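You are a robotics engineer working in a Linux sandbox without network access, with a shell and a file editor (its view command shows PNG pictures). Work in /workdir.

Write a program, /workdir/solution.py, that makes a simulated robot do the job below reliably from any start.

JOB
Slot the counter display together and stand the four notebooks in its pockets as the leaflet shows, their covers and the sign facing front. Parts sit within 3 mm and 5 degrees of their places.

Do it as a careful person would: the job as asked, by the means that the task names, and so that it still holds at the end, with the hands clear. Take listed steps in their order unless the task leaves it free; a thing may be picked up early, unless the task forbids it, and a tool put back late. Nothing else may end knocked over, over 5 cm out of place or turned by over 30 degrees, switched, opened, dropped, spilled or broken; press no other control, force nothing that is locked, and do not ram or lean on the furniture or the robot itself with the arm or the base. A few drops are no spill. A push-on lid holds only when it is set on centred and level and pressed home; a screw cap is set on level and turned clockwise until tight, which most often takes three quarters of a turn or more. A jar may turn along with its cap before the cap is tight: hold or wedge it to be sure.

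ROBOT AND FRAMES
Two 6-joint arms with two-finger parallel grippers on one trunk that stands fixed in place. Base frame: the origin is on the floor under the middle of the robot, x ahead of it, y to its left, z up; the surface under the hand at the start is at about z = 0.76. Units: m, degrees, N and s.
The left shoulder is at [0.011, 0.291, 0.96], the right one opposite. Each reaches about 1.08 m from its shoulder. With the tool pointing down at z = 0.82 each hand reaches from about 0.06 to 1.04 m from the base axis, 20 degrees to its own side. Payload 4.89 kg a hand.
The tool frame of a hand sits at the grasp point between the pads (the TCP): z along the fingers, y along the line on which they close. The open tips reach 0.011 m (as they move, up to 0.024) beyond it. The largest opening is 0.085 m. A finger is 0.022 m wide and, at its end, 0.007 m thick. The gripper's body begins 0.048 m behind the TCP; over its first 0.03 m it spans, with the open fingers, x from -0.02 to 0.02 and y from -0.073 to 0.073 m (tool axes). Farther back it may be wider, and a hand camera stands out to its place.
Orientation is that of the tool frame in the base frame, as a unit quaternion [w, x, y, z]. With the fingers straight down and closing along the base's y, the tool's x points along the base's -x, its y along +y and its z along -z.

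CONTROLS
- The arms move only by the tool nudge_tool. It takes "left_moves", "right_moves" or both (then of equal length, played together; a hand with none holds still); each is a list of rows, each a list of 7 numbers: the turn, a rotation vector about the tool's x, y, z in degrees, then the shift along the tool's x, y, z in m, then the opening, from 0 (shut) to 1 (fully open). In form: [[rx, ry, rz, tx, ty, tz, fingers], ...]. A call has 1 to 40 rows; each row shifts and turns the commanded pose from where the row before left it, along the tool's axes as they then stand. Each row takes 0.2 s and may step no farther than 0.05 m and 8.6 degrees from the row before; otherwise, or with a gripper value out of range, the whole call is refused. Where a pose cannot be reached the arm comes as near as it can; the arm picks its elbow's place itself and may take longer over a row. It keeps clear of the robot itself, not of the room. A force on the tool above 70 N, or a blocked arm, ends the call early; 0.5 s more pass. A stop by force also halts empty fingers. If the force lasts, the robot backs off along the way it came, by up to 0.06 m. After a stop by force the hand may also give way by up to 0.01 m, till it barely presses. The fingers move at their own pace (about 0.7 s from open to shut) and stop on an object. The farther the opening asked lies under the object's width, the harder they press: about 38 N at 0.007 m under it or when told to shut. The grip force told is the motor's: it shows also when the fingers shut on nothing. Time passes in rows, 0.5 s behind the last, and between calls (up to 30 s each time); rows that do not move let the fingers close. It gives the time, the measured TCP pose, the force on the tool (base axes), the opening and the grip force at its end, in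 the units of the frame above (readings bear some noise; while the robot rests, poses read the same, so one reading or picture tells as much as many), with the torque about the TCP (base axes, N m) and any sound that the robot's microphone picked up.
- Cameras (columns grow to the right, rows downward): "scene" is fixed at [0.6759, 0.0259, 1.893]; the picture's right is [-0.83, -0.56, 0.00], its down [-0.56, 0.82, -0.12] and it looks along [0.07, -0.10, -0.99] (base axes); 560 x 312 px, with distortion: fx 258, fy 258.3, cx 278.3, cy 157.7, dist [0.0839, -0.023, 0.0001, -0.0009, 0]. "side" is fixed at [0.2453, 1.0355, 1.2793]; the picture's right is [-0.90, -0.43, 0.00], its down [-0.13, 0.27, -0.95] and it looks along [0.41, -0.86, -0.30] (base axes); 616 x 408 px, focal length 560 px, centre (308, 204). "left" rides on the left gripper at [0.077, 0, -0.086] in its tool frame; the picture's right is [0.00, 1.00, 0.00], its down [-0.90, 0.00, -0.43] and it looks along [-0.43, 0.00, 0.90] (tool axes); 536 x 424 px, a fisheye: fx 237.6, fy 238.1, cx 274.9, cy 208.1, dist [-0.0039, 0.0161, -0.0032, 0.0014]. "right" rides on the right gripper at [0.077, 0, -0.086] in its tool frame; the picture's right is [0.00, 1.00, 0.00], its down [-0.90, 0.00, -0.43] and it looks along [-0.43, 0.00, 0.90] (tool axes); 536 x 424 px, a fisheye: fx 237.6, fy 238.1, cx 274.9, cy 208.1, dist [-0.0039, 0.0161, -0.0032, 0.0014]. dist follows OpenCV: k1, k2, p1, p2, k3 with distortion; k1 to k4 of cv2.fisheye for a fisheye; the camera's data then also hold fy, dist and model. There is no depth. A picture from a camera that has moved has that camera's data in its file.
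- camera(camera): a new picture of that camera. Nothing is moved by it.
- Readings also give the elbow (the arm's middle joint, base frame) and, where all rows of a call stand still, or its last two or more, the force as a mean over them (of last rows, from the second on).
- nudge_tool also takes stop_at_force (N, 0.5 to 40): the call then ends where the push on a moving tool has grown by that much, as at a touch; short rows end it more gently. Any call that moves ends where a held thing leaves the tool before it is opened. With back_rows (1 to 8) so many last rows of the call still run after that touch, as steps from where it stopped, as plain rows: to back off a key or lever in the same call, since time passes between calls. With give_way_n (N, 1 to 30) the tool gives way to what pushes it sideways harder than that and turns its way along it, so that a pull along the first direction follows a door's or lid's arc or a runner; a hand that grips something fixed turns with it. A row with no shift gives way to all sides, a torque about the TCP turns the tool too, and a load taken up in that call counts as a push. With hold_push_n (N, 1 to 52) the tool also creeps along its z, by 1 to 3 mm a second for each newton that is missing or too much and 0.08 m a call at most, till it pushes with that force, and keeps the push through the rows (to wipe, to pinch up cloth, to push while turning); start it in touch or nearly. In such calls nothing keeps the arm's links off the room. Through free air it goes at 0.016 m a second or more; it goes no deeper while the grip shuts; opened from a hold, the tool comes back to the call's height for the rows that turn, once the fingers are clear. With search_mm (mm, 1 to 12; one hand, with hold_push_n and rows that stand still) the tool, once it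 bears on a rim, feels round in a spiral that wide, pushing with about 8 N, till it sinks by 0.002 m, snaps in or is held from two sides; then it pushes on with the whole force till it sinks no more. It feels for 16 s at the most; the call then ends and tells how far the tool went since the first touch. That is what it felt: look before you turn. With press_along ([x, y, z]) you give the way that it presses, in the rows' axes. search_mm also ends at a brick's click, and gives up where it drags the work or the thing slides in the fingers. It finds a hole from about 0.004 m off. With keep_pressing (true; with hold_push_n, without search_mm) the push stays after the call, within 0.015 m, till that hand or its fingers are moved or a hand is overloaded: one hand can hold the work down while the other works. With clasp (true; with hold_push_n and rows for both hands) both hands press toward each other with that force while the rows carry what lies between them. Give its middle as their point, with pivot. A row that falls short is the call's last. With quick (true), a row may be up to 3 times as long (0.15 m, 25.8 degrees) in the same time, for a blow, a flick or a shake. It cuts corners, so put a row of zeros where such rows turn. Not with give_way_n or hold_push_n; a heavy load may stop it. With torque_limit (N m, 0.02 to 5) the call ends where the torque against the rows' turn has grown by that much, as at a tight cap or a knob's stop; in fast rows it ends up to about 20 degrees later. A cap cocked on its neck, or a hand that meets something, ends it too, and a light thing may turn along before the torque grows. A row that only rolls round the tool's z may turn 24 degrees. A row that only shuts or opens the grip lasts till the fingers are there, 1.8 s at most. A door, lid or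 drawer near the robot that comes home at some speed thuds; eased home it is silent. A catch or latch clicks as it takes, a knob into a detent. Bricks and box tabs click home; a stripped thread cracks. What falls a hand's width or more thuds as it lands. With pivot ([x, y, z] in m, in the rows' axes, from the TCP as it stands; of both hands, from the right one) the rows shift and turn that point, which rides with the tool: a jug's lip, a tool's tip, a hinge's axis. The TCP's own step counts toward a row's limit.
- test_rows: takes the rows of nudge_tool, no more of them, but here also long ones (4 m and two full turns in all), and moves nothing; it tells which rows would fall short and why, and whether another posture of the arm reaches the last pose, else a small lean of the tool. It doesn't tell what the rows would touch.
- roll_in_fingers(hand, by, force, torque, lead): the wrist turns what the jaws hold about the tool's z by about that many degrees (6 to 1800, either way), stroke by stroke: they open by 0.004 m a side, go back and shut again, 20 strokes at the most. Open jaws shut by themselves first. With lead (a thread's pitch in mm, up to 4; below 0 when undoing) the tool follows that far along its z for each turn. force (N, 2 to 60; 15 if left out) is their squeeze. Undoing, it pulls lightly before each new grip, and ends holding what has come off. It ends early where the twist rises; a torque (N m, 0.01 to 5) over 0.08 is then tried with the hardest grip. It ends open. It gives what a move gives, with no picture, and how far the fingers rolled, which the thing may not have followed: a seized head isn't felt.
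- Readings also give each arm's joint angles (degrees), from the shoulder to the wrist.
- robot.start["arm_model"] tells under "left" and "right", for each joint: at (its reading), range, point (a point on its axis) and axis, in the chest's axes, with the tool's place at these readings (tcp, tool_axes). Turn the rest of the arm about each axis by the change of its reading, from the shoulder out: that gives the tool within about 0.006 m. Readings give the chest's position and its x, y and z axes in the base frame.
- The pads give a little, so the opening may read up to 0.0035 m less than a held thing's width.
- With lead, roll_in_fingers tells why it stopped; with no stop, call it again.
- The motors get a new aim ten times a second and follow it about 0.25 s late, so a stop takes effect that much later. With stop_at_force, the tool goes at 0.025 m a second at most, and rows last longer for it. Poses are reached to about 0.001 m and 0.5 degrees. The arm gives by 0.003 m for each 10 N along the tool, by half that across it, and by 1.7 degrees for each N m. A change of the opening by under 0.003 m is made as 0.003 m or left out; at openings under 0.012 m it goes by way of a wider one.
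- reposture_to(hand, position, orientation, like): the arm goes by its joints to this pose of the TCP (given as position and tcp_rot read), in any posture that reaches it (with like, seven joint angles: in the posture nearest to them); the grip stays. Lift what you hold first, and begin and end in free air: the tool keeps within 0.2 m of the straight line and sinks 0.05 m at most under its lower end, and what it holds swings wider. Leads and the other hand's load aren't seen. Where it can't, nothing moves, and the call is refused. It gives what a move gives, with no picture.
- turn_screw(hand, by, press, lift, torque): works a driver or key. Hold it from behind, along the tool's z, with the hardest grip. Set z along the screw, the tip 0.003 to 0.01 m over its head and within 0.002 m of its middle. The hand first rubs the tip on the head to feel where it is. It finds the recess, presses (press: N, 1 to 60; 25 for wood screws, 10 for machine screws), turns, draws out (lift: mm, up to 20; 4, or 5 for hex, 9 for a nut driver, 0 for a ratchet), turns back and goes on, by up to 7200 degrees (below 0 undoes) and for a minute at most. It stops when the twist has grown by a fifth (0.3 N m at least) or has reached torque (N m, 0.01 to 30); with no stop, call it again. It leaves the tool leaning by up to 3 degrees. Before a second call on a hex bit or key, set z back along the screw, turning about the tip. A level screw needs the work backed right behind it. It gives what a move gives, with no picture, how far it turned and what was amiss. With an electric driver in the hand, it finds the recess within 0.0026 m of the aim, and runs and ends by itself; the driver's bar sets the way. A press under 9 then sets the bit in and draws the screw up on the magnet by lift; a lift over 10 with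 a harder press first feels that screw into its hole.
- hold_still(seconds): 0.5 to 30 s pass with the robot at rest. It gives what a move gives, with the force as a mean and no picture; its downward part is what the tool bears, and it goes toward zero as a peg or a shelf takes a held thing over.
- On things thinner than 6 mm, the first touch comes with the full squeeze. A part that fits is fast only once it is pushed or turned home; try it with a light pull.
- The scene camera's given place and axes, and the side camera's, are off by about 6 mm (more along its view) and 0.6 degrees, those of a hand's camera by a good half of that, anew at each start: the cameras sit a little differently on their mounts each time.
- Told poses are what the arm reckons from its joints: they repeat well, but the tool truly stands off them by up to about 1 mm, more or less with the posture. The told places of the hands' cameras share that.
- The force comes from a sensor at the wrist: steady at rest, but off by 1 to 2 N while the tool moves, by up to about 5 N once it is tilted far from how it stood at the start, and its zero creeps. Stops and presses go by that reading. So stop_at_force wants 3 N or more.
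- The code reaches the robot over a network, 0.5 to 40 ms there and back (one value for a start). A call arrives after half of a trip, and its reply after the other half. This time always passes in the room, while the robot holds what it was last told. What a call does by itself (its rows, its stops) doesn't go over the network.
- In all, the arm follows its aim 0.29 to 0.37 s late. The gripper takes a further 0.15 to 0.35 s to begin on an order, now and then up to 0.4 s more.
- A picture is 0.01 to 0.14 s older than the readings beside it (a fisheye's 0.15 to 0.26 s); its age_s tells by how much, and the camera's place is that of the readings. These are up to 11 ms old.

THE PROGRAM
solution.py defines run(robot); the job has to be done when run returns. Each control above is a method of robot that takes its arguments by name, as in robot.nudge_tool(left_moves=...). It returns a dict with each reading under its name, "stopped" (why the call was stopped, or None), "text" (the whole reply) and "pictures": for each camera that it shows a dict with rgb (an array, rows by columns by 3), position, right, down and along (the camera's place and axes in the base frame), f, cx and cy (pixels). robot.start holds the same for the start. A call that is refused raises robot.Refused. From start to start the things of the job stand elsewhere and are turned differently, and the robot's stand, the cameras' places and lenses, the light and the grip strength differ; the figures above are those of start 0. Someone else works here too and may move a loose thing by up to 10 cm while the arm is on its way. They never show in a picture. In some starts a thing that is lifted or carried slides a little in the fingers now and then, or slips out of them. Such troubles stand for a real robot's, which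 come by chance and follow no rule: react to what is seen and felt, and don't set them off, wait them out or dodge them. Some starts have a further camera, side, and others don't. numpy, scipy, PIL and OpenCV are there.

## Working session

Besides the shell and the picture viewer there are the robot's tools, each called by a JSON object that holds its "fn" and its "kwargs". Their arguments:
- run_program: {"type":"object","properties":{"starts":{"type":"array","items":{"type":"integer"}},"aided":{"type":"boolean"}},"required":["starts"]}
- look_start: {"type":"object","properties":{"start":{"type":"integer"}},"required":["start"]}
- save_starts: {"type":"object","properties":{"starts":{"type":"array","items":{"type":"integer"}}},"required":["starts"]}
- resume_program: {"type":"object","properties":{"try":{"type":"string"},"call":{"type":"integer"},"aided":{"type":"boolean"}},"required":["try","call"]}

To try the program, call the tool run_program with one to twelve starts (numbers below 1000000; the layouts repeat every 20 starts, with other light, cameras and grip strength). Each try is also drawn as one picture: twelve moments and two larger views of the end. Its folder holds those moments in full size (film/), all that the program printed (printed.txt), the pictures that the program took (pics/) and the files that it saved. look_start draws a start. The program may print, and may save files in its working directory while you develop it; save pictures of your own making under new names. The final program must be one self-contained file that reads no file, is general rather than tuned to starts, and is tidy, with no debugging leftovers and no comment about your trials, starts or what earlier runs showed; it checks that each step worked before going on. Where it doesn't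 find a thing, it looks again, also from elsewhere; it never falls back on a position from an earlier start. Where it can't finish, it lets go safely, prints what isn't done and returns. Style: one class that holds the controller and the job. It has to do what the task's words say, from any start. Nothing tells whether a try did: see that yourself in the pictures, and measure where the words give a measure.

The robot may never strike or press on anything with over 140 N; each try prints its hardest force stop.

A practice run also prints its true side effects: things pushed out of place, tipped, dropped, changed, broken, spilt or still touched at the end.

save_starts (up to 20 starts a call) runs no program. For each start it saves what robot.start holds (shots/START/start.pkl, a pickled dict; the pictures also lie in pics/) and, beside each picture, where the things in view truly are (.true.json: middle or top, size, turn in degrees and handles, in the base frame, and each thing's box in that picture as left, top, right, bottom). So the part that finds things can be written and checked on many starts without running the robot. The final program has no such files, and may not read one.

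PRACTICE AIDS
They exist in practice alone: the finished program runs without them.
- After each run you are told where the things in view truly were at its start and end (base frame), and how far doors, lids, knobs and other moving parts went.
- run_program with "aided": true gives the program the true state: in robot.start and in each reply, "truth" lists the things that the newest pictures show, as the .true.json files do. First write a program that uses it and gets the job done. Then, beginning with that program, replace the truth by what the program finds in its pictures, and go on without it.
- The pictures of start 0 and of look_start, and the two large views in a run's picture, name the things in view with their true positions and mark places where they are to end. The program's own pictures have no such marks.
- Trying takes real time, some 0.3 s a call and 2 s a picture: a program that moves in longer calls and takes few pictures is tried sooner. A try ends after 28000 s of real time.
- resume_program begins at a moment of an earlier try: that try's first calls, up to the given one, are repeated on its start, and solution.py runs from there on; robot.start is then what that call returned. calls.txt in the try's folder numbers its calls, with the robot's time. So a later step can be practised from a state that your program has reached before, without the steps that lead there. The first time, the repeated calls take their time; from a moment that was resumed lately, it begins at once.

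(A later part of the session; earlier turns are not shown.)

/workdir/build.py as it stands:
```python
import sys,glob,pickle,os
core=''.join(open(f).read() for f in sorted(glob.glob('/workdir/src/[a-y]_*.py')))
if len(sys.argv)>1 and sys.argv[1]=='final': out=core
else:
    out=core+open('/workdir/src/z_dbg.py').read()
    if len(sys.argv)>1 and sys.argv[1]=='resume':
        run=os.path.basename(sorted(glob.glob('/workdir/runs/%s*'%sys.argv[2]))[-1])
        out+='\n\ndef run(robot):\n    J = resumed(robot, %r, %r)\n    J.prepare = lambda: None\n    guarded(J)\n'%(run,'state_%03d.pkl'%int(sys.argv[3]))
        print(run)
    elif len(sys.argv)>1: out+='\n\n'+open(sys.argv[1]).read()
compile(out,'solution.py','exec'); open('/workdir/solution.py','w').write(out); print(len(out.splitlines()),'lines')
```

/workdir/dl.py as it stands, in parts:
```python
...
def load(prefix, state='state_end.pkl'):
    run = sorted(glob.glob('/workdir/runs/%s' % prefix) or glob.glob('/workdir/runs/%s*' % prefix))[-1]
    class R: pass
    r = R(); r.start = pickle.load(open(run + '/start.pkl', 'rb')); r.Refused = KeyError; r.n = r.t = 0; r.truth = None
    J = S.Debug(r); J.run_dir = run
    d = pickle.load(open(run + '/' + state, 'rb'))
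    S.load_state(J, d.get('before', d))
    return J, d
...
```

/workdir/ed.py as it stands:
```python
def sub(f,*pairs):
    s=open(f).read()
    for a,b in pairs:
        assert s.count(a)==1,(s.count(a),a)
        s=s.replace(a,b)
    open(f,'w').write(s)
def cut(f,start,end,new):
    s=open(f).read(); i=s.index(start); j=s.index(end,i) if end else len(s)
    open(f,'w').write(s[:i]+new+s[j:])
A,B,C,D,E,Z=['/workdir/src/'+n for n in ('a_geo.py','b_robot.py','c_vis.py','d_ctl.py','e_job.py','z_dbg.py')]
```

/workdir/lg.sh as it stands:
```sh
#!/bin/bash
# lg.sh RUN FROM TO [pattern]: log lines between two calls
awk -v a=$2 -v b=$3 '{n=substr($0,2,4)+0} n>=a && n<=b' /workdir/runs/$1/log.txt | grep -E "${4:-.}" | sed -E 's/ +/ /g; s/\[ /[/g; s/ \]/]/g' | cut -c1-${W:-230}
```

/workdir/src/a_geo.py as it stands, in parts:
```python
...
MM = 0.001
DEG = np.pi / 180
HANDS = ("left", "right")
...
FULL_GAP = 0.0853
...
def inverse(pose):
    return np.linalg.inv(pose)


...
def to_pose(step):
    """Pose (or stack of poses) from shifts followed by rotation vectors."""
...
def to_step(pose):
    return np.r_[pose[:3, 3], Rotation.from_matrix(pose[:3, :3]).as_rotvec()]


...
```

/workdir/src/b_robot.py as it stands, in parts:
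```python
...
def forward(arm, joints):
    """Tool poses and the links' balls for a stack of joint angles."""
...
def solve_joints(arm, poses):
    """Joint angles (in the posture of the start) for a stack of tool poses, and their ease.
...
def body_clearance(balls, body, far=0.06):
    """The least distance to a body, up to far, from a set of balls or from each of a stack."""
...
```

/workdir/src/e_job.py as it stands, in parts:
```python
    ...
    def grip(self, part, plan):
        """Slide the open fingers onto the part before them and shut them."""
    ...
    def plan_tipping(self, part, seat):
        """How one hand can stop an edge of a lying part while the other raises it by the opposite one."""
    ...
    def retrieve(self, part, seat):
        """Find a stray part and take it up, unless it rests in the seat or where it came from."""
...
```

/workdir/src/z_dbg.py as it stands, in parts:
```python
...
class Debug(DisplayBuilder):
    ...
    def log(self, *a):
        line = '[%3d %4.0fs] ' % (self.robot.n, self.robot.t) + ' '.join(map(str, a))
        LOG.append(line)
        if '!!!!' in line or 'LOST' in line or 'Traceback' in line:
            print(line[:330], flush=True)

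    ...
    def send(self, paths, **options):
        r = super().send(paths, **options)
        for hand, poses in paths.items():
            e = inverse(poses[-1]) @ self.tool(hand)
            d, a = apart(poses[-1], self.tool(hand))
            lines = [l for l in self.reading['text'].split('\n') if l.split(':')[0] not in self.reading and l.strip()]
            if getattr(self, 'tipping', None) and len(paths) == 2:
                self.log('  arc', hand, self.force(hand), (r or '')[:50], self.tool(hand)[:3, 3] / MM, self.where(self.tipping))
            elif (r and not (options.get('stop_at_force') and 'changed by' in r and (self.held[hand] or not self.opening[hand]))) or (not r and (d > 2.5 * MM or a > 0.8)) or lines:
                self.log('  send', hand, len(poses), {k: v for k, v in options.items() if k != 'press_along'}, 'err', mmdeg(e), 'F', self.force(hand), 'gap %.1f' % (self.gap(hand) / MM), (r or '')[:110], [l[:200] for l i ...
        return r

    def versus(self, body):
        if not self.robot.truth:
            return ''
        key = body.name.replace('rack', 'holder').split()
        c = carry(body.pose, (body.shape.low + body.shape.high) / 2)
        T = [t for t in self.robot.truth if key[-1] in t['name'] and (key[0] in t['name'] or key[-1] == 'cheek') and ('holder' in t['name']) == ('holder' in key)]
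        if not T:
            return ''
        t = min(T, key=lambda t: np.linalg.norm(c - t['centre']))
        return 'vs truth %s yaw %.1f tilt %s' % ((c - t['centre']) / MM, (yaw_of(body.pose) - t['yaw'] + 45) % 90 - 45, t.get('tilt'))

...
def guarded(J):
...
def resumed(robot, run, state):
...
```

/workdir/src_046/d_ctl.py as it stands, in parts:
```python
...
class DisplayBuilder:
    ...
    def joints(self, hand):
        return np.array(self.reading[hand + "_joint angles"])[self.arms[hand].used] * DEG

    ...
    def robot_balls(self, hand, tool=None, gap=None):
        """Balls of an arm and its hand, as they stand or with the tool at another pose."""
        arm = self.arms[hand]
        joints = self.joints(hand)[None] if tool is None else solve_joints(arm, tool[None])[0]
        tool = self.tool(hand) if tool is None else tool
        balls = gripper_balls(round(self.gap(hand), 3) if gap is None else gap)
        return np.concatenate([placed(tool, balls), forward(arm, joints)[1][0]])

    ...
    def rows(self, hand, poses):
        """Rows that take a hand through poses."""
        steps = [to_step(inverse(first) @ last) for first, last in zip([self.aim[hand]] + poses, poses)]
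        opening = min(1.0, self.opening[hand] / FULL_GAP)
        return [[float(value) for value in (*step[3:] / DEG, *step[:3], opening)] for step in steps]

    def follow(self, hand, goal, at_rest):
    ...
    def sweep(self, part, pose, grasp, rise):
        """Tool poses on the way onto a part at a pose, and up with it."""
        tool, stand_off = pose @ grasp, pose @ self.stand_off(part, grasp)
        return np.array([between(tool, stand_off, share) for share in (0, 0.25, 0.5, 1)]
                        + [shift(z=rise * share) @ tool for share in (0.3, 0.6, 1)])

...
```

```bash
cd /workdir && python3 - <<'E'
from ed import *
sub(D,('''        """Rows that take a hand through poses."""
        steps = [to_step(inverse(first) @ last) for first, last in zip([self.aim[hand]] + poses, poses)]
        opening = min(1.0, self.opening[hand] / FULL_GAP)
        return [[float(value) for value in (*step[3:] / DEG, *step[:3], opening)] for step in steps]
''','''        """Rows that take a hand through poses. Shifts count in tenths of a mm; the rest is carried on."""
        rows, reached, opening = [], self.aim[hand], min(1.0, self.opening[hand] / FULL_GAP)
        for pose in poses:
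            step = to_step(inverse(reached) @ pose)
            step[:3] = step[:3].round(4)
            reached = reached @ to_pose(step)
            rows.append([float(value) for value in (*step[3:] / DEG, *step[:3], opening)])
        return rows
'''))
E
cat src/b_robot.py; cat dl.py; ls runs/051_start117/film
```

```text
# ---------------------------------------------------------------- the robot's body

NOWHERE = np.array([[0.0, 0.0, -9.0, 0.0]])
LEVERS = np.array([0.8, 0.7, 0.5, 0.35, 0.3, 0.15])
ARC_STEPS = 33


def finger_tip(gap):
    """How far the finger tips reach beyond the TCP at this opening."""
    return -0.033 + np.sqrt(0.0575 ** 2 - (gap / 2 - 0.0057) ** 2)


TIP_CORNERS = lattice((-0.011, 0.011), (-0.0075, 0.0075), [finger_tip(0)])


@lru_cache(maxsize=None)
def gripper_balls(gap):
    """The hand with its camera as balls (x, y, z, radius) in the tool frame."""
    tip, pad = finger_tip(gap), gap / 2
    knuckle = np.array([pad + 0.0075, tip - 0.0445])
    hinge = knuckle + (0.018, -0.0065)
    swing = 0.8 * (1 - gap / FULL_GAP) - 0.12
    crank = np.array([0.0306 + 0.0317 * np.cos(swing), -0.0835 + 0.0317 * np.sin(swing)])
    links = [((pad + 0.0037, tip - 0.0037), (pad + 0.0037, tip - 0.034), 0.011, 0.0042),
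             ((pad + 0.007, tip - 0.011), knuckle + (0.005, 0), 0.0085, 0.005),
             (knuckle, hinge, 0.0135, 0.0075),
             ((0.0132, -0.0775), knuckle, 0.0195, 0.0068),
             (hinge, crank, 0.0135, 0.0075),
             ((0.0306, -0.0835), crank, 0.0135, 0.0095)]
    balls = []
    for start, end, half_width, radius in links:
        count = int(np.linalg.norm(np.subtract(end, start)) / (1.3 * radius)) + 2
        inner = half_width - 0.8 * radius
        for y, z in np.linspace(start, end, count):
            for x in np.linspace(-inner, inner, int(2 * inner / (1.4 * radius)) + 2):
                balls += [(x, y, z, radius), (x, -y, z, radius)]
    balls += [(0.029 * np.cos(a), 0.029 * np.sin(a), -0.071, 0.012) for a in np.arange(16) * np.pi / 8]
    balls.append((0, 0, -0.085, 0.027))
    balls += [(0, 0, z, 0.042) for z in (-0.108, -0.125, -0.15)]
    balls += [(-0.03, 0, -0.125, 0.032), (0.055, 0, -0.115, 0.015), (0.086, 0, -0.104, 0.027)]
    return np.array(balls)


def arm_geometry(model, chest):
    """Joint axes and link sizes of an arm with three parallel joints between two others."""
    used = [i for i, axis in enumerate(model["axis"]) if np.linalg.norm(axis) > 0.5]
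    points = carry(chest, np.array(model["point"])[used])
    axes = unit(np.array(model["axis"])[used] @ chest[:3, :3].T)
    u, _, v = np.linalg.svd(np.array(model["tool_axes"]).T)
    tool = chest @ frame(model["tcp"], u @ v)
    normal = axes[1]
    wrist = points[5] + tool[:3, 2] * ((points[4] - points[5]) @ tool[:3, 2])
    in_plane = np.eye(3) - np.outer(normal, normal)
    upper, lower = in_plane @ (points[2] - points[1]), in_plane @ (points[3] - points[2])
    return Record(used=used, points=points, axes=axes, tool=tool, upper=upper, lower=lower,
                  at=np.array(model["at"])[used] * DEG, limits=np.array(model["range"])[used] * DEG,
                  wrist=wrist, hand=(tool[:3, 3] - wrist) @ tool[:3, 2],
                  offset=(wrist - points[0]) @ normal, knuckle=(wrist - points[3]) @ axes[4])


def forward(arm, joints):
    """Tool poses and the links' balls for a stack of joint angles."""
    pose = np.tile(np.eye(4), (len(joints), 1, 1))
    stages = []
    for i in range(6):
        step = to_pose(np.outer(joints[:, i] - arm.at[i], np.r_[0, 0, 0, arm.axes[i]]))
        step[:, :3, 3] = arm.points[i] - step[:, :3, :3] @ arm.points[i]
        pose = pose @ step
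        stages.append(pose)
    point, normal, down = arm.points, arm.axes[1], arm.tool[:3, 2]
    outward = normal * np.sign(arm.offset)
    elbow = point[1] + arm.upper
    links = [(1, point[1], elbow, 7, 0.065), (2, elbow, point[2], 2, 0.07),
             (2, point[2], point[3], 8, 0.05),
             (2, point[3] - 0.03 * outward, point[4], 4, 0.052),
             (3, point[4] - 0.025 * np.sign(arm.knuckle) * arm.axes[4], arm.wrist, 4, 0.052),
             (4, arm.wrist - 0.025 * down, arm.wrist + 0.06 * down, 3, 0.052)]
    balls = [np.concatenate([carry(stages[stage], np.linspace(a, b, count)),
                             np.full((len(joints), count, 1), radius)], 2)
             for stage, a, b, count, radius in links]
    return pose @ arm.tool, np.concatenate(balls, 1)


def angle_about(axis, first, second):
    along = np.sum(first * axis, -1) * np.sum(second * axis, -1)
    return np.arctan2(np.sum(np.cross(first, second) * axis, -1),
                      np.sum(first * second, -1) - along)


def spun(axis, angles, vectors):
    return Rotation.from_rotvec(axis * angles[:, None]).apply(vectors)


def solve_joints(arm, poses):
    """Joint angles (in the posture of the start) for a stack of tool poses, and their ease.

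    The ease is the least distance, in degrees, from a joint's limit or a singular posture;
    it is negative where the pose is out of reach."""
    axes, down = arm.axes, poses[:, :3, 2]
    wrist = poses[:, :3, 3] - arm.hand * down

    def heading(place):
        offset = place - arm.points[0]
        radius = np.linalg.norm(np.cross(offset, axes[0]), axis=-1)
        side = np.sign(np.cross(axes[0], arm.lower) @ axes[1])
        return (angle_about(axes[0], arm.wrist - arm.points[0], offset)
                - side * np.arcsin(np.clip(arm.offset / radius, -1, 1)))

    pan = heading(wrist) - heading(arm.wrist)
    wrist = spun(axes[0], -pan, wrist - arm.points[0]) + arm.points[0]
    down, across = spun(axes[0], -pan, down), spun(axes[0], -pan, poses[:, :3, 0])
    normal, down0 = axes[1], arm.tool[:3, 2]
    swivel = unit(np.cross(normal, down)) * np.sign(np.cross(normal, down0) @ axes[4])
    reach = wrist - arm.knuckle * swivel - arm.points[1]
    reach -= np.outer(reach @ normal, normal)
    a, b = np.linalg.norm(arm.upper), np.linalg.norm(arm.lower)
    cosine = (np.sum(reach ** 2, 1) - a * a - b * b) / (2 * a * b)
    bend0 = angle_about(axes[2], arm.upper, arm.lower)
    bend = np.sign(bend0) * np.arccos(np.clip(cosine, -1, 1)) - bend0
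    lift = angle_about(normal, arm.upper + spun(axes[2], bend, arm.lower), reach)
    pitch = angle_about(normal, axes[4], swivel)
    nod = (pitch - lift - bend * (axes[2] @ normal)) * (axes[3] @ normal)
    down, across = spun(normal, -pitch, down), spun(normal, -pitch, across)
    wag = angle_about(axes[4], down0, down)
    roll = angle_about(axes[5], arm.tool[:3, 0], spun(axes[4], -wag, across))
    centre = arm.limits.mean(1)
    joints = arm.at + np.stack([pan, lift, bend, nod, wag, roll], 1)
    joints = (joints - centre + np.pi) % (2 * np.pi) - np.pi + centre
    ease = np.minimum(joints - arm.limits[:, 0], arm.limits[:, 1] - joints).min(1) / DEG
    ease = np.minimum(ease, np.arccos(np.abs(np.cos(joints[:, 4]))) / DEG - 12)
    return joints, np.where(cosine < 1, ease, -1)


def placed(poses, balls):
    """Balls carried by a pose or by a stack of poses."""
    centres = carry(poses, balls[:, :3])
    return np.concatenate([centres, np.broadcast_to(balls[:, 3:], centres.shape[:-1] + (1,))], -1)


def plate_balls(shape, radius):
    """Balls along a plate's rim, and fewer on its faces."""
    rim = shape.skin[np.abs(shape.skin[:, 1, 1]) < 0.5, 0]
    return np.insert(np.concatenate([rim[::2], shape.skin[::23, 0]]), 3, radius, 1)


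def body_clearance(balls, body, far=0.06):
    """The least distance to a body, up to far, from a set of balls or from each of a stack."""
    local = carry(inverse(body.pose), balls[..., :3])
    beyond = np.maximum(body.shape.low - local, local - body.shape.high)
    near = np.maximum(np.maximum(beyond[..., 0], beyond[..., 1]), beyond[..., 2]) - balls[..., 3] < far
    room = np.full(near.shape, far)
    if near.any():
        distances = [solid_distance(block, local[near]) for block in body.shape.solids]
        room[near] = np.minimum(far, np.min(distances, 0) - balls[near][:, 3])
    return room.min(-1)


def crossing(plate, bodies):
    """The area of a plate's middle plane that lies inside the bodies."""
    face = plate.shape.skin[plate.shape.skin[:, 1, 1] > 0.5, 0]
    face = (face + np.random.default_rng(0).uniform(-SKIN / 2, SKIN / 2, face.shape)) * (1, 0, 1)
    points = np.insert(carry(plate.pose, face), 3, 0, 1)[:, None]
    return SKIN ** 2 * sum(np.sum(body_clearance(points, body) < -MM) for body in bodies)


def ball_clearance(balls, others, far=0.06):
    """The least distance to other balls, up to far, from a set of balls or from each of a stack."""
    def near(first, second):
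        low, high = (second[:, :3] - second[:, 3:]).min(0), (second[:, :3] + second[:, 3:]).max(0)
        return np.maximum(low - first[..., :3], first[..., :3] - high).max(-1) - first[..., 3] < far

    room = np.full(balls.shape[:-1], far)
    others = others[near(others, balls.reshape(-1, 4))]
    close = near(balls, others) if len(others) else False
    if np.any(close):
        distances = (cdist(balls[close][:, :3], others[:, :3]) - others[:, 3]).min(1)
        room[close] = np.minimum(far, distances - balls[close][:, 3])
    return room.min(-1)


def find_way(start, goal, samples, free_between):
    """Corners of a free way between two sets of joint angles, grown from both ends; or None."""
    trees = [[start]], [[goal]]
    for sample in samples:
        branches = [min(tree, key=lambda branch: np.linalg.norm((branch[-1] - sample) * LEVERS))
                    for tree in trees]
        linked = [free_between(branch[-1], sample) for branch in branches]
        if all(linked):
            way = branches[0] + [sample] + branches[1][::-1]
            for i in 2 * list(range(len(way) - 2, 0, -1)):
                if i < len(way) - 1 and free_between(way[i - 1], way[i + 1]):
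                    del way[i]
            return way
        for tree, branch, link in zip(trees, branches, linked):
            if link:
                tree.append(branch + [sample])
    return None


def face_grasps(shape):
    """Tool poses, in a plate's frame, that pinch its faces; those on the middle of its top cost least."""
    block = shape.solids[0]
    size = block.high - block.low
    step = 6 * MM if size[0] < 0.1 else 10 * MM
    spots = lattice(around(block.high[0] + step, step), block.high[2] + 8 * MM
                    - np.arange(0, size[2] + 16 * MM, 4 * MM))
    pad = np.insert(lattice(middles(-0.011, 0.011, 4 * MM), middles(-0.0135, 0.024, 4 * MM)), 1, 0, 1)
    palm = np.array([(x, 0, -0.056) for x in around(0.04, 0.01)]
                    + [(x, 0, -0.068) for x in around(0.036, 0.012) + 0.084])
    poses, costs = [], []
    for lean, flip in lattice(np.arange(-180, 180, 15), (0, 180)):
        tools = np.tile(turn("y", lean) @ DOWN @ turn("z", flip), (len(spots), 1, 1))
        tools[:, [0, 2], 3] = spots
        share = np.mean(solid_distance(block, carry(tools, pad)) < 0, 1)
        free = solid_distance(block, carry(tools, palm)).min(1) > 5 * MM
        entry = solid_distance(block, carry(tools, np.array([[0, 0, -0.012]])))[:, 0] > -8 * MM
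        cost = 3 * np.maximum(0, 0.65 - share) + 0.5 * (abs(lean) * DEG + np.abs(spots[:, 0]) / block.high[0])
        keep = free & entry & (share > 0.33)
        poses.append(tools[keep])
        costs.append(cost[keep])
    return Record(poses=np.concatenate(poses), costs=np.concatenate(costs), width=size[1],
                  opening=size[1] + FINGER_ROOM, sink=0.0)


def edge_grasps(shape):
    """Tool poses that bring the open finger tips to a face of a plate, beside two opposite edges.

    From there they sink past the edges. Only a cheek's tab and a low enough panel fit between them."""
    if shape.high[0] < 0.046 + CELL:
        width, across, spots = 0.05, 0, [(0, 0, z * MM) for z in (4, 1)]
    else:
        width, across = shape.high[2], 90
        spots = [(x * MM, 0, width / 2) for x in (-80, -60, -40, 40, 60, 80) if width < FULL_GAP - 4 * MM]
    opening = min(FULL_GAP, width + FINGER_ROOM)
    options = lattice(range(len(spots)), (-90, 90), (-90, 90), around(30, 10))
    poses = [frame(spots[int(spot)]) @ turn("y", across) @ turn("x", face) @ turn("z", flip)
             @ shift(z=-shape.high[1] - 0.011 * abs(np.sin(lean * DEG))) @ turn("y", lean)
             @ shift(z=-finger_tip(opening))
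             for spot, face, flip, lean in options]
    return Record(poses=np.reshape(poses, (-1, 4, 4)), costs=np.abs(options[:, 3]) / 30, width=width,
                  opening=opening, sink=8 * MM)


@lru_cache(maxsize=None)
def tip_poses(lean, tilt, yaw, toward):
    """A shut hand that leans ever more away from a thing which lies along x, before (1) or behind (-1) it.

    The tip's corner nearest to the thing is at the origin; with the thing before it, the hand is
    raised till its lowest corner is level with the origin. A tilt to the side adds to the reach."""
    poses = []
    for share in np.linspace(0, 1, ARC_STEPS):
        angle = -lean * share ** 2 if toward > 0 else 4 + lean * share
        tool = turn("y", angle) @ turn("x", tilt) @ turn("z", yaw) @ DOWN
        corners = carry(tool, TIP_CORNERS)
        x, _, z = corners[np.argmax(corners @ (toward, 0, -0.01))]
        poses.append(shift(-x, -corners[:, 1].mean(), -(corners[:, 2].min() if toward > 0 else z)) @ tool)
    return np.array(poses)
import sys, pickle, glob, numpy as np, cv2, importlib.util
spec = importlib.util.spec_from_file_location('sol', '/workdir/solution.py'); S = importlib.util.module_from_spec(spec); spec.loader.exec_module(S)
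def load(prefix, state='state_end.pkl'):
    run = sorted(glob.glob('/workdir/runs/%s' % prefix) or glob.glob('/workdir/runs/%s*' % prefix))[-1]
    class R: pass
    r = R(); r.start = pickle.load(open(run + '/start.pkl', 'rb')); r.Refused = KeyError; r.n = r.t = 0; r.truth = None
    J = S.Debug(r); J.run_dir = run
    d = pickle.load(open(run + '/' + state, 'rb'))
    S.load_state(J, d.get('before', d))
    return J, d
def view(J, index):
    d = pickle.load(open('%s/view_%03d.pkl' % (J.run_dir, index), 'rb'))
    lens = dict(d['lens'], rgb=cv2.imdecode(d['lens']['rgb'], 1))
    v = S.make_view(lens, J.mounts[d['hand']], d['balls']); v.truth = d['truth']; v.index = index
    return v
00_0s.png
01_50s.png
02_137s.png
03_209s.png
04_313s.png
05_491s.png
06_728s.png
07_1111s.png
08_1318s.png
09_1577s.png
10_1950s.png
11_2149s.png
```

```bash
cd /workdir && python3 build.py && python3 - <<'E'
from dl import *
np.set_printoptions(precision=1,suppress=True,linewidth=200)
J,d=load('051_start117','state_399.pkl')
part=[p for p in J.parts if p.name.startswith('purple')][0]
red=[p for p in J.parts if p.name.startswith('red')][0]
plan=J.plan_tipping(part,part.home)
def rep(name,hand,tools,gap=0.0):
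    j,e=S.solve_joints(J.arms[hand],np.array(tools))
    t,l=S.forward(J.arms[hand],j)
    print(name,hand,'links->red',S.body_clearance(l,red,0.3)*1e3,'ease',e, 'j',j[0]/S.DEG)
    print('  lowest balls near red', [ (i,(b*1e3)) for i,b in enumerate(l[0]) if S.body_clearance(b[None],red,0.3)<0.05])
rep('stop',plan.hand,plan.stop[::8])
rep('grip',plan.hand,J.sweep(part,plan.tipping.pose,plan.grip.grasp,0.11))
E
python3 - <<'E'
from PIL import Image
import glob
a=Image.open('/workdir/runs/051_start117/film/09_1577s.png'); print(a.size); a.resize((a.width*2,a.height*2),Image.LANCZOS).save('/workdir/v/a.png')
E
```

```text
2670 lines
stop left links->red [47.  44.2 36.  23.4 10.1] ease [51.1 52.1 53.2 54.8 56.5] j [ 23.8  60.3  53.1 113.4  70.   -0. ]
  lowest balls near red [(16, array([ 724.1,  119. , 1015.2,   50. ])), (18, array([ 715.1,   98.6, 1015.2,   52. ]))]
grip left links->red [ 50.7  60.   69.5  88.2  77.  102.9 136.3] ease [31.5 30.1 28.4 24.4 30.5 28.7 24.8] j [  15.9   71.5   33.5   85.6   47.2 -100.6]
  lowest balls near red []
(640, 400)
```

View /workdir/v/a.png

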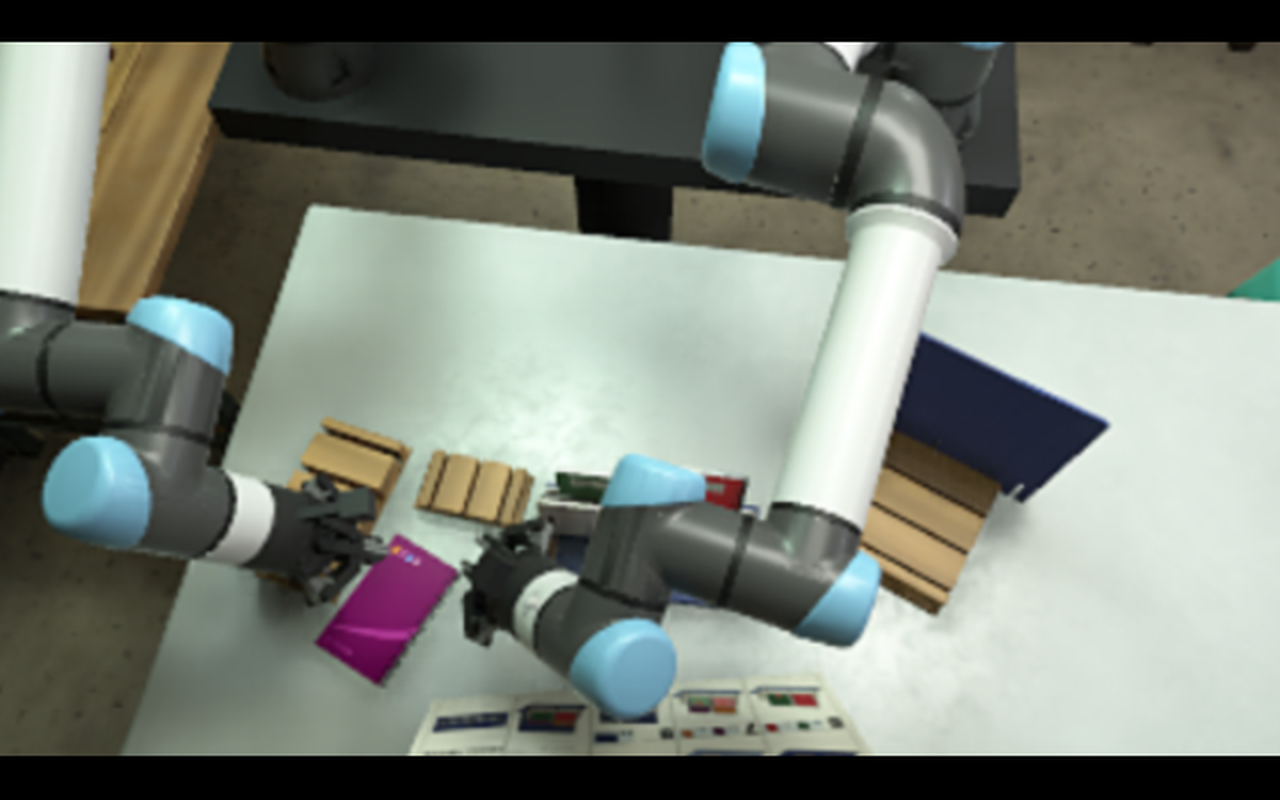

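```bash
cd /workdir && grep -n ' 15[67][0-9]\.\| 1580' runs/051_start117/calls.txt; python3 - <<'E'
from dl import *
np.set_printoptions(precision=3,suppress=True,linewidth=200)
J,d=load('051_start117','case_010_sight.pkl')
print(d['views'])
cam=J.robot.start['pictures']['scene']; print({k:v for k,v in cam.items() if k!='rgb'}, cam['rgb'].shape)
img=cv2.imread('/workdir/runs/051_start117/film/09_1577s.png'); 
H,W=cam['rgb'].shape[:2]; s=640/W; oy=(400-H*s)/2
K=3; img=cv2.resize(img,None,fx=K,fy=K,interpolation=cv2.INTER_CUBIC)
R=np.array([cam['right'],cam['down'],cam['along']])
for h in S.HANDS:
    B=S.forward(J.arms[h],J.joints(h)[None])[1][0]
    for b in B:
        c=R@(b[:3]-cam['position']); x,y=c[:2]/c[2]; r2=x*x+y*y; k=cam.get('dist',[0]*5); f=1+k[0]*r2+k[1]*r2*r2
        u,v=cam['f']*x*f+cam['cx'],cam['f']*y*f+cam['cy']
        cv2.circle(img,(int((u+.5)*s*K),int(((v+.5)*s+oy)*K)),int(cam['f']*b[3]/c[2]*s*K),(0,255,255),1)
cv2.imwrite('/workdir/v/a.png',img[100:1150,:1600])
a=J.arms['left']; print(a.points,a.axes,a.offset,a.knuckle,a.hand)
E
```

```text
459:459 1576.6 s nudge_tool
460:460 1580.0 s nudge_tool
461:461 1580.0 s camera
462:462 1580.2 s camera
[11, 12]
{'position': array([1.016, 0.144, 1.826]), 'right': array([-0.131,  0.991,  0.   ]), 'down': array([ 0.902,  0.119, -0.415]), 'along': array([-0.411, -0.054, -0.91 ]), 'f': 412.5, 'cx': 278.3, 'cy': 157.7, 'fy': 413.0, 'dist': array([ 0.084, -0.023,  0.   , -0.001,  0.   ]), 'model': 'radial', 'age_s': 0.055} (312, 560, 3)
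[[0.06  0.42  0.96 ]
 [0.074 0.283 0.96 ]
 [0.095 0.417 1.384]
 [0.478 0.456 1.308]
 [0.491 0.33  1.308]
 [0.59  0.34  1.208]] [[ 0.     0.    -1.   ]
 [-0.102  0.995  0.   ]
 [-0.102  0.995  0.   ]
 [ 0.102 -0.995  0.   ]
 [ 0.995  0.102  0.   ]
 [-0.     0.     1.   ]] -0.13406363804746732 0.09990783834361099 0.2420158599840981
```

View /workdir/v/a.png

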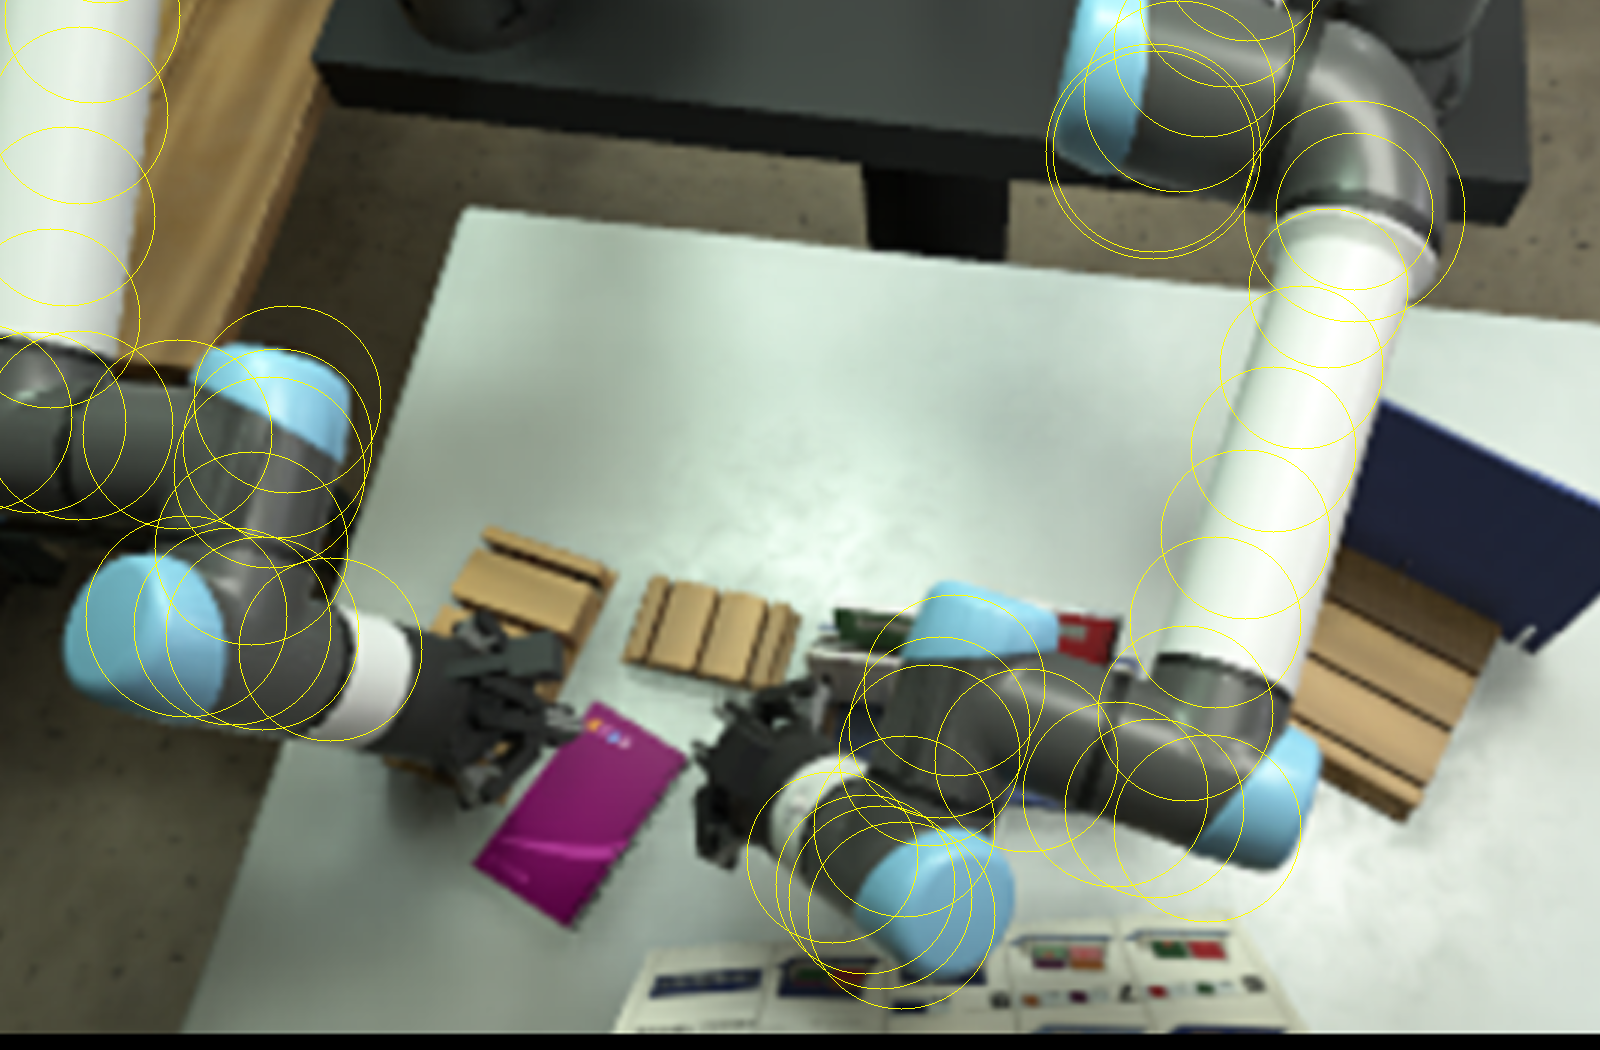

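```bash
cd /workdir && python3 - <<'E'
from ed import *
sub(Z,('''        r = super().send(paths, **options)
''','''        r = super().send(paths, **options)
        self.watch(paths)
'''),('''    def versus(self, body):''','''    def watch(self, paths):
        seen = self.__dict__.setdefault('seen', {})
        for t in self.robot.truth or []:
            if 'display notebook' in t['name']:
                part = next(p for p in self.parts if p.name.split()[0] == t['name'].split()[0])
                old = seen.get(t['name'])
                if old and (np.linalg.norm(np.subtract(t['centre'], old['centre'])) > 0.0025 or abs(t.get('tilt', 0) - old.get('tilt', 0)) > 1.5) and part.on:
                    room = {h: body_clearance(self.robot_balls(h), part, 0.3) / MM for h in HANDS}
                    self.log('### NUDGED', part.name, old['centre'], old.get('tilt'), '->', t['centre'], t.get('tilt'), list(paths), 'room %.0f %.0f' % tuple(room.values()))
                    old = None
                seen[t['name']] = (old or t) if part.on else None

    def versus(self, body):'''))
E
cat > x44.py <<'E'
def run(robot):
    J = resumed(robot, '046_start117', 'state_390.pkl')
    part = [p for p in J.parts if p.name.startswith('purple')][0]
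    J.build = lambda: J.retrieve(part, part.home)
    J.withdraw = lambda: None
    guarded(J)
E
python3 build.py x44.py
```

```text
2691 lines
```

{"fn": "resume_program", "kwargs": {"try": "046_start117", "call": 390, "aided": true}}

```text
start 117: the program ran to its end; ended at 1323 s after 13 calls; force stops 0; side effects: none; picture: runs/054_start117/film.png
truly, at the start (base frame, m): plywood cheek middle [0.662, -0.049, 0.816], turned -96.0 degrees; plywood cheek middle [0.658, -0.089, 0.816], turned -96.0 degrees; plywood cheek middle [0.654, -0.129, 0.816], turned -96.0 degrees; low cross panel middle [0.544, 0.441, 0.795], turned -114.0 degrees; medium cross panel middle [0.59, 0.421, 0.808], turned -114.0 degrees; tall cross panel middle [0.635, 0.401, 0.82], turned -114.0 degrees; display sign middle [0.678, 0.382, 0.881], turned -114.0 degrees; green display notebook middle [0.625, -0.229, 0.841], turned -102.0 degrees; purple display notebook middle [0.674, -0.24, 0.841], turned -102.0 degrees; red display notebook middle [0.723, -0.251, 0.841], turned -102.0 degrees; orange display notebook middle [0.772, -0.261, 0.841], turned -102.0 degrees; panel holder middle [0.613, 0.411, 0.775], turned -114.0 degrees; cheek holder middle [0.658, -0.089, 0.773], turned -96.0 degrees; notebook holder middle [0.699, -0.245, 0.781], turned -102.0 degrees; display base middle [0.7, 0.12, 0.785], turned -90.0 degrees
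truly, at the end (base frame, m): plywood cheek middle [0.7, 0.221, 0.812], turned -90.0 degrees; plywood cheek middle [0.7, 0.119, 0.812], turned -90.0 degrees; plywood cheek middle [0.7, 0.015, 0.812], turned -90.0 degrees; low cross panel middle [0.668, 0.119, 0.808], turned -90.0 degrees; medium cross panel middle [0.684, 0.119, 0.82], turned -90.0 degrees; tall cross panel middle [0.7, 0.119, 0.833], turned -90.0 degrees; display sign middle [0.544, 0.441, 0.88], turned -114.0 degrees; green display notebook middle [0.677, 0.068, 0.853], turned -90.0 degrees; purple display notebook middle [0.69, 0.068, 0.883], turned -90.0 degrees; red display notebook middle [0.676, 0.168, 0.853], turned -90.0 degrees; orange display notebook middle [0.772, -0.261, 0.841], turned -102.0 degrees; cheek holder middle [0.658, -0.09, 0.773], turned -96.0 degrees; notebook holder middle [0.699, -0.245, 0.781], turned -102.0 degrees; display base middle [0.7, 0.12, 0.785], turned -90.0 degrees; leaflet middle [0.949, 0.138, 0.893], turned -79.0 degrees
Not in place: purple notebook, orange notebook, sign
```

```bash
cd /workdir && sed -i "s/046_start117/051_start117/; s/state_390/state_399/" x44.py && python3 build.py x44.py
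```

```text
2691 lines
```

{"fn": "resume_program", "kwargs": {"try": "051_start117", "call": 399, "aided": true}}

```text
start 117: the program ran to its end; ended at 1414 s after 30 calls; force stops 0; side effects: none; picture: runs/055_start117/film.png
truly, at the start (base frame, m): plywood cheek middle [0.662, -0.049, 0.816], turned -96.0 degrees; plywood cheek middle [0.658, -0.089, 0.816], turned -96.0 degrees; plywood cheek middle [0.654, -0.129, 0.816], turned -96.0 degrees; low cross panel middle [0.544, 0.441, 0.795], turned -114.0 degrees; medium cross panel middle [0.59, 0.421, 0.808], turned -114.0 degrees; tall cross panel middle [0.635, 0.401, 0.82], turned -114.0 degrees; display sign middle [0.678, 0.382, 0.881], turned -114.0 degrees; green display notebook middle [0.625, -0.229, 0.841], turned -102.0 degrees; purple display notebook middle [0.674, -0.24, 0.841], turned -102.0 degrees; red display notebook middle [0.723, -0.251, 0.841], turned -102.0 degrees; orange display notebook middle [0.772, -0.261, 0.841], turned -102.0 degrees; panel holder middle [0.613, 0.411, 0.775], turned -114.0 degrees; cheek holder middle [0.658, -0.089, 0.773], turned -96.0 degrees; notebook holder middle [0.699, -0.245, 0.781], turned -102.0 degrees; display base middle [0.7, 0.12, 0.785], turned -90.0 degrees
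truly, at the end (base frame, m): plywood cheek middle [0.7, 0.221, 0.812], turned -90.0 degrees; plywood cheek middle [0.699, 0.118, 0.812], turned -90.0 degrees; plywood cheek middle [0.698, 0.015, 0.812], turned -90.0 degrees; low cross panel middle [0.667, 0.119, 0.808], turned -90.0 degrees; medium cross panel middle [0.683, 0.119, 0.82], turned -90.0 degrees; tall cross panel middle [0.699, 0.118, 0.833], turned -90.0 degrees; display sign middle [0.544, 0.441, 0.88], turned -114.0 degrees; green display notebook middle [0.675, 0.068, 0.853], turned -90.0 degrees; purple display notebook middle [0.685, 0.065, 0.883], turned -90.0 degrees; red display notebook middle [0.676, 0.168, 0.853], turned -90.0 degrees; orange display notebook middle [0.772, -0.261, 0.841], turned -102.0 degrees; display base middle [0.699, 0.12, 0.785], turned -90.0 degrees; cheek holder middle [0.658, -0.09, 0.773], turned -96.0 degrees; leaflet middle [0.949, 0.138, 0.893], turned -79.0 degrees; notebook holder middle [0.699, -0.245, 0.781], turned -102.0 degrees; panel holder middle [0.612, 0.411, 0.775], turned -114.0 degrees
Giving up: the fingers missed the purple notebook.
Not in place: purple notebook, orange notebook, sign
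```

```bash
cd /workdir && W=230 ./lg.sh 055_start117 399 440 | head -40; W=230 ./lg.sh 054_start117 390 440 | head
```

```text
[402 1317s] send right 19 {} err [20.49 151.18 57.25] [-4.36 3.21 -6.42] F [-0.9 -0.9 0.] gap 85.2 []
[416 1349s] locate base True agree [0.75 0.63] sup [0.69 0.61 0.71 0.59 0.53 0.75 0.67 0.7 0.7] moved [0.75 0.58 -0.7] [-0.05 -0.08 -0.13] vs truth [0.85 -0.03 -0.81] yaw -0.3 tilt 0 case 1
[416 1349s] locate notebook rack True agree [0.88 0.7] sup [0.71 0.87] moved [0.42 0.17 -0.15] [0.04 -0.01 0.1] vs truth [-0.64 -0.09 -0.32] yaw -0.4 tilt 0 case 2
[416 1349s] locate cheek rack True agree [0.93 0.7] sup [0.66] moved [0.07 -0.23 0.44] [-0.01 0.04 0.13] vs truth [-1.43 0.65 0.14] yaw 0.6 tilt 0 case 3
[416 1349s] !!! hunt purple notebook True at [683.98 62.82 882.27] normal [-1. -0. 0.02] up [-0.02 -0.02 -1.] sup 0.65 vs truth [-4.02 -2.18 -0.73] yaw 0.2 tilt 3 case 4
[419 1375s] take right faces F [1. 1.8 0.5] [-0.2 -1.7 0.2]
[423 1400s] sight True purple notebook [4.02 5.95 25.47] [1.66 6.9 0.24] match 0.55 sup 0.64 vs truth [-10.52 -6.81 -25.96] yaw 0.0 tilt 3 case 5
[426 1411s] send right 3 {} err [0.1 -1.08 -0.18] [0.75 -0.2 -0.63] F [2.5 -0.8 -0.1] gap 15.2 []
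[428 1414s] missed gap 20.0
[429 1414s] final left cheek [1. -2. 0.] tilt 2 [0.764, 0.86]
[429 1414s] final middle cheek [0. -2. 0.] tilt 2 [0.764, 0.86]
[429 1414s] final right cheek [-1. -2. 0.] tilt 2 [0.764, 0.861]
[429 1414s] final low panel [0. -1. 0.5] tilt 1 [0.78, 0.836]
[429 1414s] final medium panel [0. -1. -0.] tilt 2 [0.78, 0.86]
[429 1414s] final tall panel [0. -2. 0.5] tilt 1 [0.78, 0.886]
[429 1414s] final green notebook [0.25 -0.5 0.] tilt 0 [0.78, 0.926]
[429 1414s] final red notebook [1.25 -3.5 0.] tilt 0 [0.78, 0.926]
[429 1414s] final purple notebook [-5.75 -3.5 0.] tilt 4 [0.81, 0.956]
[429 1414s] final orange notebook [-14.75 -3.5 -30.] tilt 0 [0.78, 0.926]
[429 1414s] final sign [-185. 321. -12.5] tilt 0 [0.768, 0.993]
[429 1414s] END
[391 1282s] send right 21 {} err [20.36 146.09 53.42] [-2.93 3.35 -7.28] F [-0.4 -0.9 0.4] gap 85.2 []
[402 1308s] locate base True agree [0.72 0.68] sup [0.76 0.54 0.53 0.7 0.74 0.69 0.68 0.71 0.9] moved [-0.02 -0.79 0.95] [-0.08 0.08 0.05] vs truth [0.19 -0.85 -0.02] yaw -0.1 tilt 0 case 1
[402 1308s] locate notebook rack True agree [0.91 0.72] sup [0.74 0.83] moved [-0.11 0.04 0.83] [0.16 0.05 0.34] vs truth [-0.52 0.39 -0.05] yaw -0.4 tilt 0 case 2
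[402 1308s] locate cheek rack True agree [0.92 0.69] sup [0.69] moved [0.41 -0.62 0.45] [-0.03 0. 0.4] vs truth [-1.35 0.77 0.06] yaw 0.6 tilt 0 case 3
[402 1308s] !!! hunt purple notebook True at [690.55 68.16 883.12] normal [1. 0. 0.01] up [-0.01 -0. 1.] sup 0.68 vs truth [0.55 0.16 0.12] yaw 0.0 tilt 0 case 4
[403 1308s] final left cheek [0. -2. 0.] tilt 2 [0.764, 0.86]
[403 1308s] final middle cheek [0. -1. 0.] tilt 1 [0.764, 0.86]
[403 1308s] final right cheek [0. -2. 0.] tilt 2 [0.764, 0.86]
[403 1308s] final low panel [0. -1. 0.5] tilt 1 [0.78, 0.836]
[403 1308s] final medium panel [0. -1. -0.] tilt 1 [0.78, 0.86]
```

```bash
cd /workdir && grep -n -B3 -A6 'abs(along @' src_0*/e_job.py | grep -v '^--' | head -60; grep -n 'PLAY =' src/*.py; cat t_mc.py; cat x30.py
```

```text
src_043/e_job.py-488-            push = (self.force(pusher) - rest) @ outward[last]
src_043/e_job.py-489-            depth = max(4.5 * MM, depth + 0.3 * (9 - push) * MM)
src_043/e_job.py-490-        part.pose, part.play = shift(*slid[:2, 3]) @ plan.tipping.pose, FREE_PLAY
src_043/e_job.py:491:        if abs(along @ self.aim[hand][:3, 1]) < 0.2:
src_043/e_job.py-492-            self.set_fingers(hand, part.faces.opening)
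src_043/e_job.py-493-        back = frame(2 * MM * UP - 0.012 * along) @ self.aim[hand]
src_043/e_job.py-494-        self.send({hand: [between(self.aim[hand], back, 0.5), back, back, shift(z=0.015) @ back]})
src_043/e_job.py-495-        self.take(part, plan.grip)
src_043/e_job.py-496-        self.line(pusher, shift(z=0.03) @ self.aim[pusher], 0.005)
src_043/e_job.py-497-        self.park(pusher)
src_046/e_job.py-501-            push = (self.force(pusher) - rest) @ outward[last]
src_046/e_job.py-502-            depth = max(4.5 * MM, depth + 0.3 * (9 - push) * MM)
src_046/e_job.py-503-        part.pose, part.play = shift(*slid[:2, 3]) @ plan.tipping.pose, FREE_PLAY
src_046/e_job.py:504:        if abs(along @ self.aim[hand][:3, 1]) < 0.2:
src_046/e_job.py-505-            self.set_fingers(hand, part.faces.opening)
src_046/e_job.py-506-        back = frame(2 * MM * UP - 0.012 * along) @ self.aim[hand]
src_046/e_job.py-507-        self.send({hand: [between(self.aim[hand], back, 0.5), back, back, shift(z=0.015) @ back]})
src_046/e_job.py-508-        self.take(part, plan.grip)
src_046/e_job.py-509-        self.line(pusher, shift(z=0.03) @ self.aim[pusher], 0.005)
src_046/e_job.py-510-        self.park(pusher)
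src/c_vis.py:286:FLAT_PLAY = spread((5, 1e-3, 5), (1e-3, 5, 1e-3))
src/c_vis.py:287:FREE_PLAY = spread((5, 3, 5), (3, 5, 3))
# offline: can a part that lies flat near its carrying path be taken up (with ideal slides)?
from dl import *
import time, re, os
np.set_printoptions(precision=2, suppress=True, linewidth=200)
MM = 0.001
RUNS = ['046_start110','046_start111','046_start112','046_start113','046_start114','046_start117','046_start118','046_start124','043_start102','043_start103','043_start105','043_start106','043_start107','043_start108']
def make(seed):
    rng = np.random.default_rng(seed)
    run = RUNS[seed % len(RUNS)]
    L = open('runs/%s/log.txt' % run).read().split('\n')
    moves = {}
    for l in L:
        m = re.match(r'\[ *(\d+).*=== MOVE (.*) to base', l)
        if m: moves.setdefault(m.group(2), int(m.group(1)))
    name = list(moves)[rng.integers(len(moves))]
    J, d = load(run, 'state_%03d.pkl' % moves[name])
    p = [b for b in J.parts if b.name == name][0]
    a, b = p.pose[:2, 3], (J.base.pose @ p.home.pose)[:2, 3]
    p.on = None
    for _ in range(3000):
        c = a + rng.uniform(0, 1) * (b - a) + rng.normal(0, 0.07, 2)
        p.pose = S.shift(*c, J.table + p.thickness / 2) @ S.turn('z', rng.uniform(-180, 180)) @ S.turn('x', 90) @ S.inverse(p.middle)
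        balls = S.placed(p.pose, S.plate_balls(p.shape, 0))
        if min(S.body_clearance(balls, o) for o in J.besides(p)) > 0.001 and J.table_room((p.pose @ p.middle)[None, :3, 3]) > 0.01 and S.crossing(p, J.besides(p)) == 0:
            break
    p.play = S.FLAT_PLAY
    return run, J, p
def attempt(J, p):
    story = []
    for leg in range(6):
        mid = (p.pose @ p.middle)[:2, 3]
        if J.choose_grasp(p, p.edges, [(p.pose, S.LIFT)]).hand: return True, story + ['edges']
        plan = J.plan_tipping(p, p.home)
        if plan: return True, story + ['tip %.1f' % plan.cost]
        plan = J.plan_slide(p, p.home) if J.plan_slide.__code__.co_argcount > 2 else J.plan_slide(p)
        if not plan: return False, story + ['stuck %s' % mid]
        story.append('slide %s' % (plan.step[:2] * 100).round())
        p.pose = S.frame(plan.step) @ p.pose
    return False, story
if __name__ == '__main__':
    seeds = range(*map(int, sys.argv[1].split(':'))) if ':' in sys.argv[1] else map(int, sys.argv[1:])
    for seed in seeds:
        run, J, p = make(seed)
        t = time.time(); mid = (p.pose @ p.middle)[:2, 3]
        ok, story = attempt(J, p)
        print(seed, 'OK  ' if ok else 'FAIL', run, p.name, mid, ' '.join(story), '%.0fs' % (time.time() - t), flush=True)
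CHANCE = 0.45


class Dropper(Debug):
    fuse, phase = None, None

    def move(self, part, seat):
        if not hasattr(part, 'drawn') and seat is part.home:
            part.drawn = True
            self.fuse = self.rng.choice(['lift', 'carry', 'carry', 'hover']) if self.rng.random() < CHANCE else None
            self.share = dict(lift=self.rng.uniform(0.85, 1), carry=self.rng.uniform(0.1, 0.9), hover=self.rng.uniform(0.8, 1)).get(self.fuse)
        return super().move(part, seat)

    def lift(self, hand, rise, **options):
        self.phase = 'lift'
        super().lift(hand, rise, **options)

    def insert(self, hand, seat):
        self.phase = 'carry'
        super().insert(hand, seat)

    def send(self, paths, **options):
        hand, phase, self.phase = self.holding(), self.phase, None
        if self.fuse and hand in paths and phase == ('lift' if self.fuse == 'lift' else 'carry'):
            poses, part = paths[hand], self.held[hand].part
            k = max(1, int(self.share * (len(poses) - 2)))
            super().send({hand: poses[:k]}, **options)
            self.log('!!! DROP', part.name, self.fuse, '%.2f' % self.share, (inverse(self.base.pose) @ part.pose @ part.middle)[:3, 3] / MM)
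            self.fuse = None
            self.set_fingers(hand, 0.02)
            self.set_fingers(hand, 0.0)
            return 'a held thing left the tool'
        return super().send(paths, **options)

    def build(self):
        self.prepare()
        for part in self.parts:
            try:
                detour = self.plan_detour(part)
                if detour.mover:
                    self.persist(self.move, detour.mover, detour.seat)
                self.persist(self.move, part, part.home)
                part.done = True
            except self.troubles as trouble:
                self.log('!!! LOST', part.name, repr(trouble))
                self.withdraw()
                if part.on is not self.base and 'cheek' in part.name or 'base' in repr(trouble):
                    return
        if all(part.done for part in self.parts):
            self.settle()


def run(robot):
    pickle.dump({k: v for k, v in robot.start.items()}, open('start.pkl', 'wb'))
    J = Dropper(Spy(robot))
    J.rng = np.random.default_rng(int(abs(robot.start['pictures']['scene']['position'][0]) * 1e5))
    guarded(J)
```

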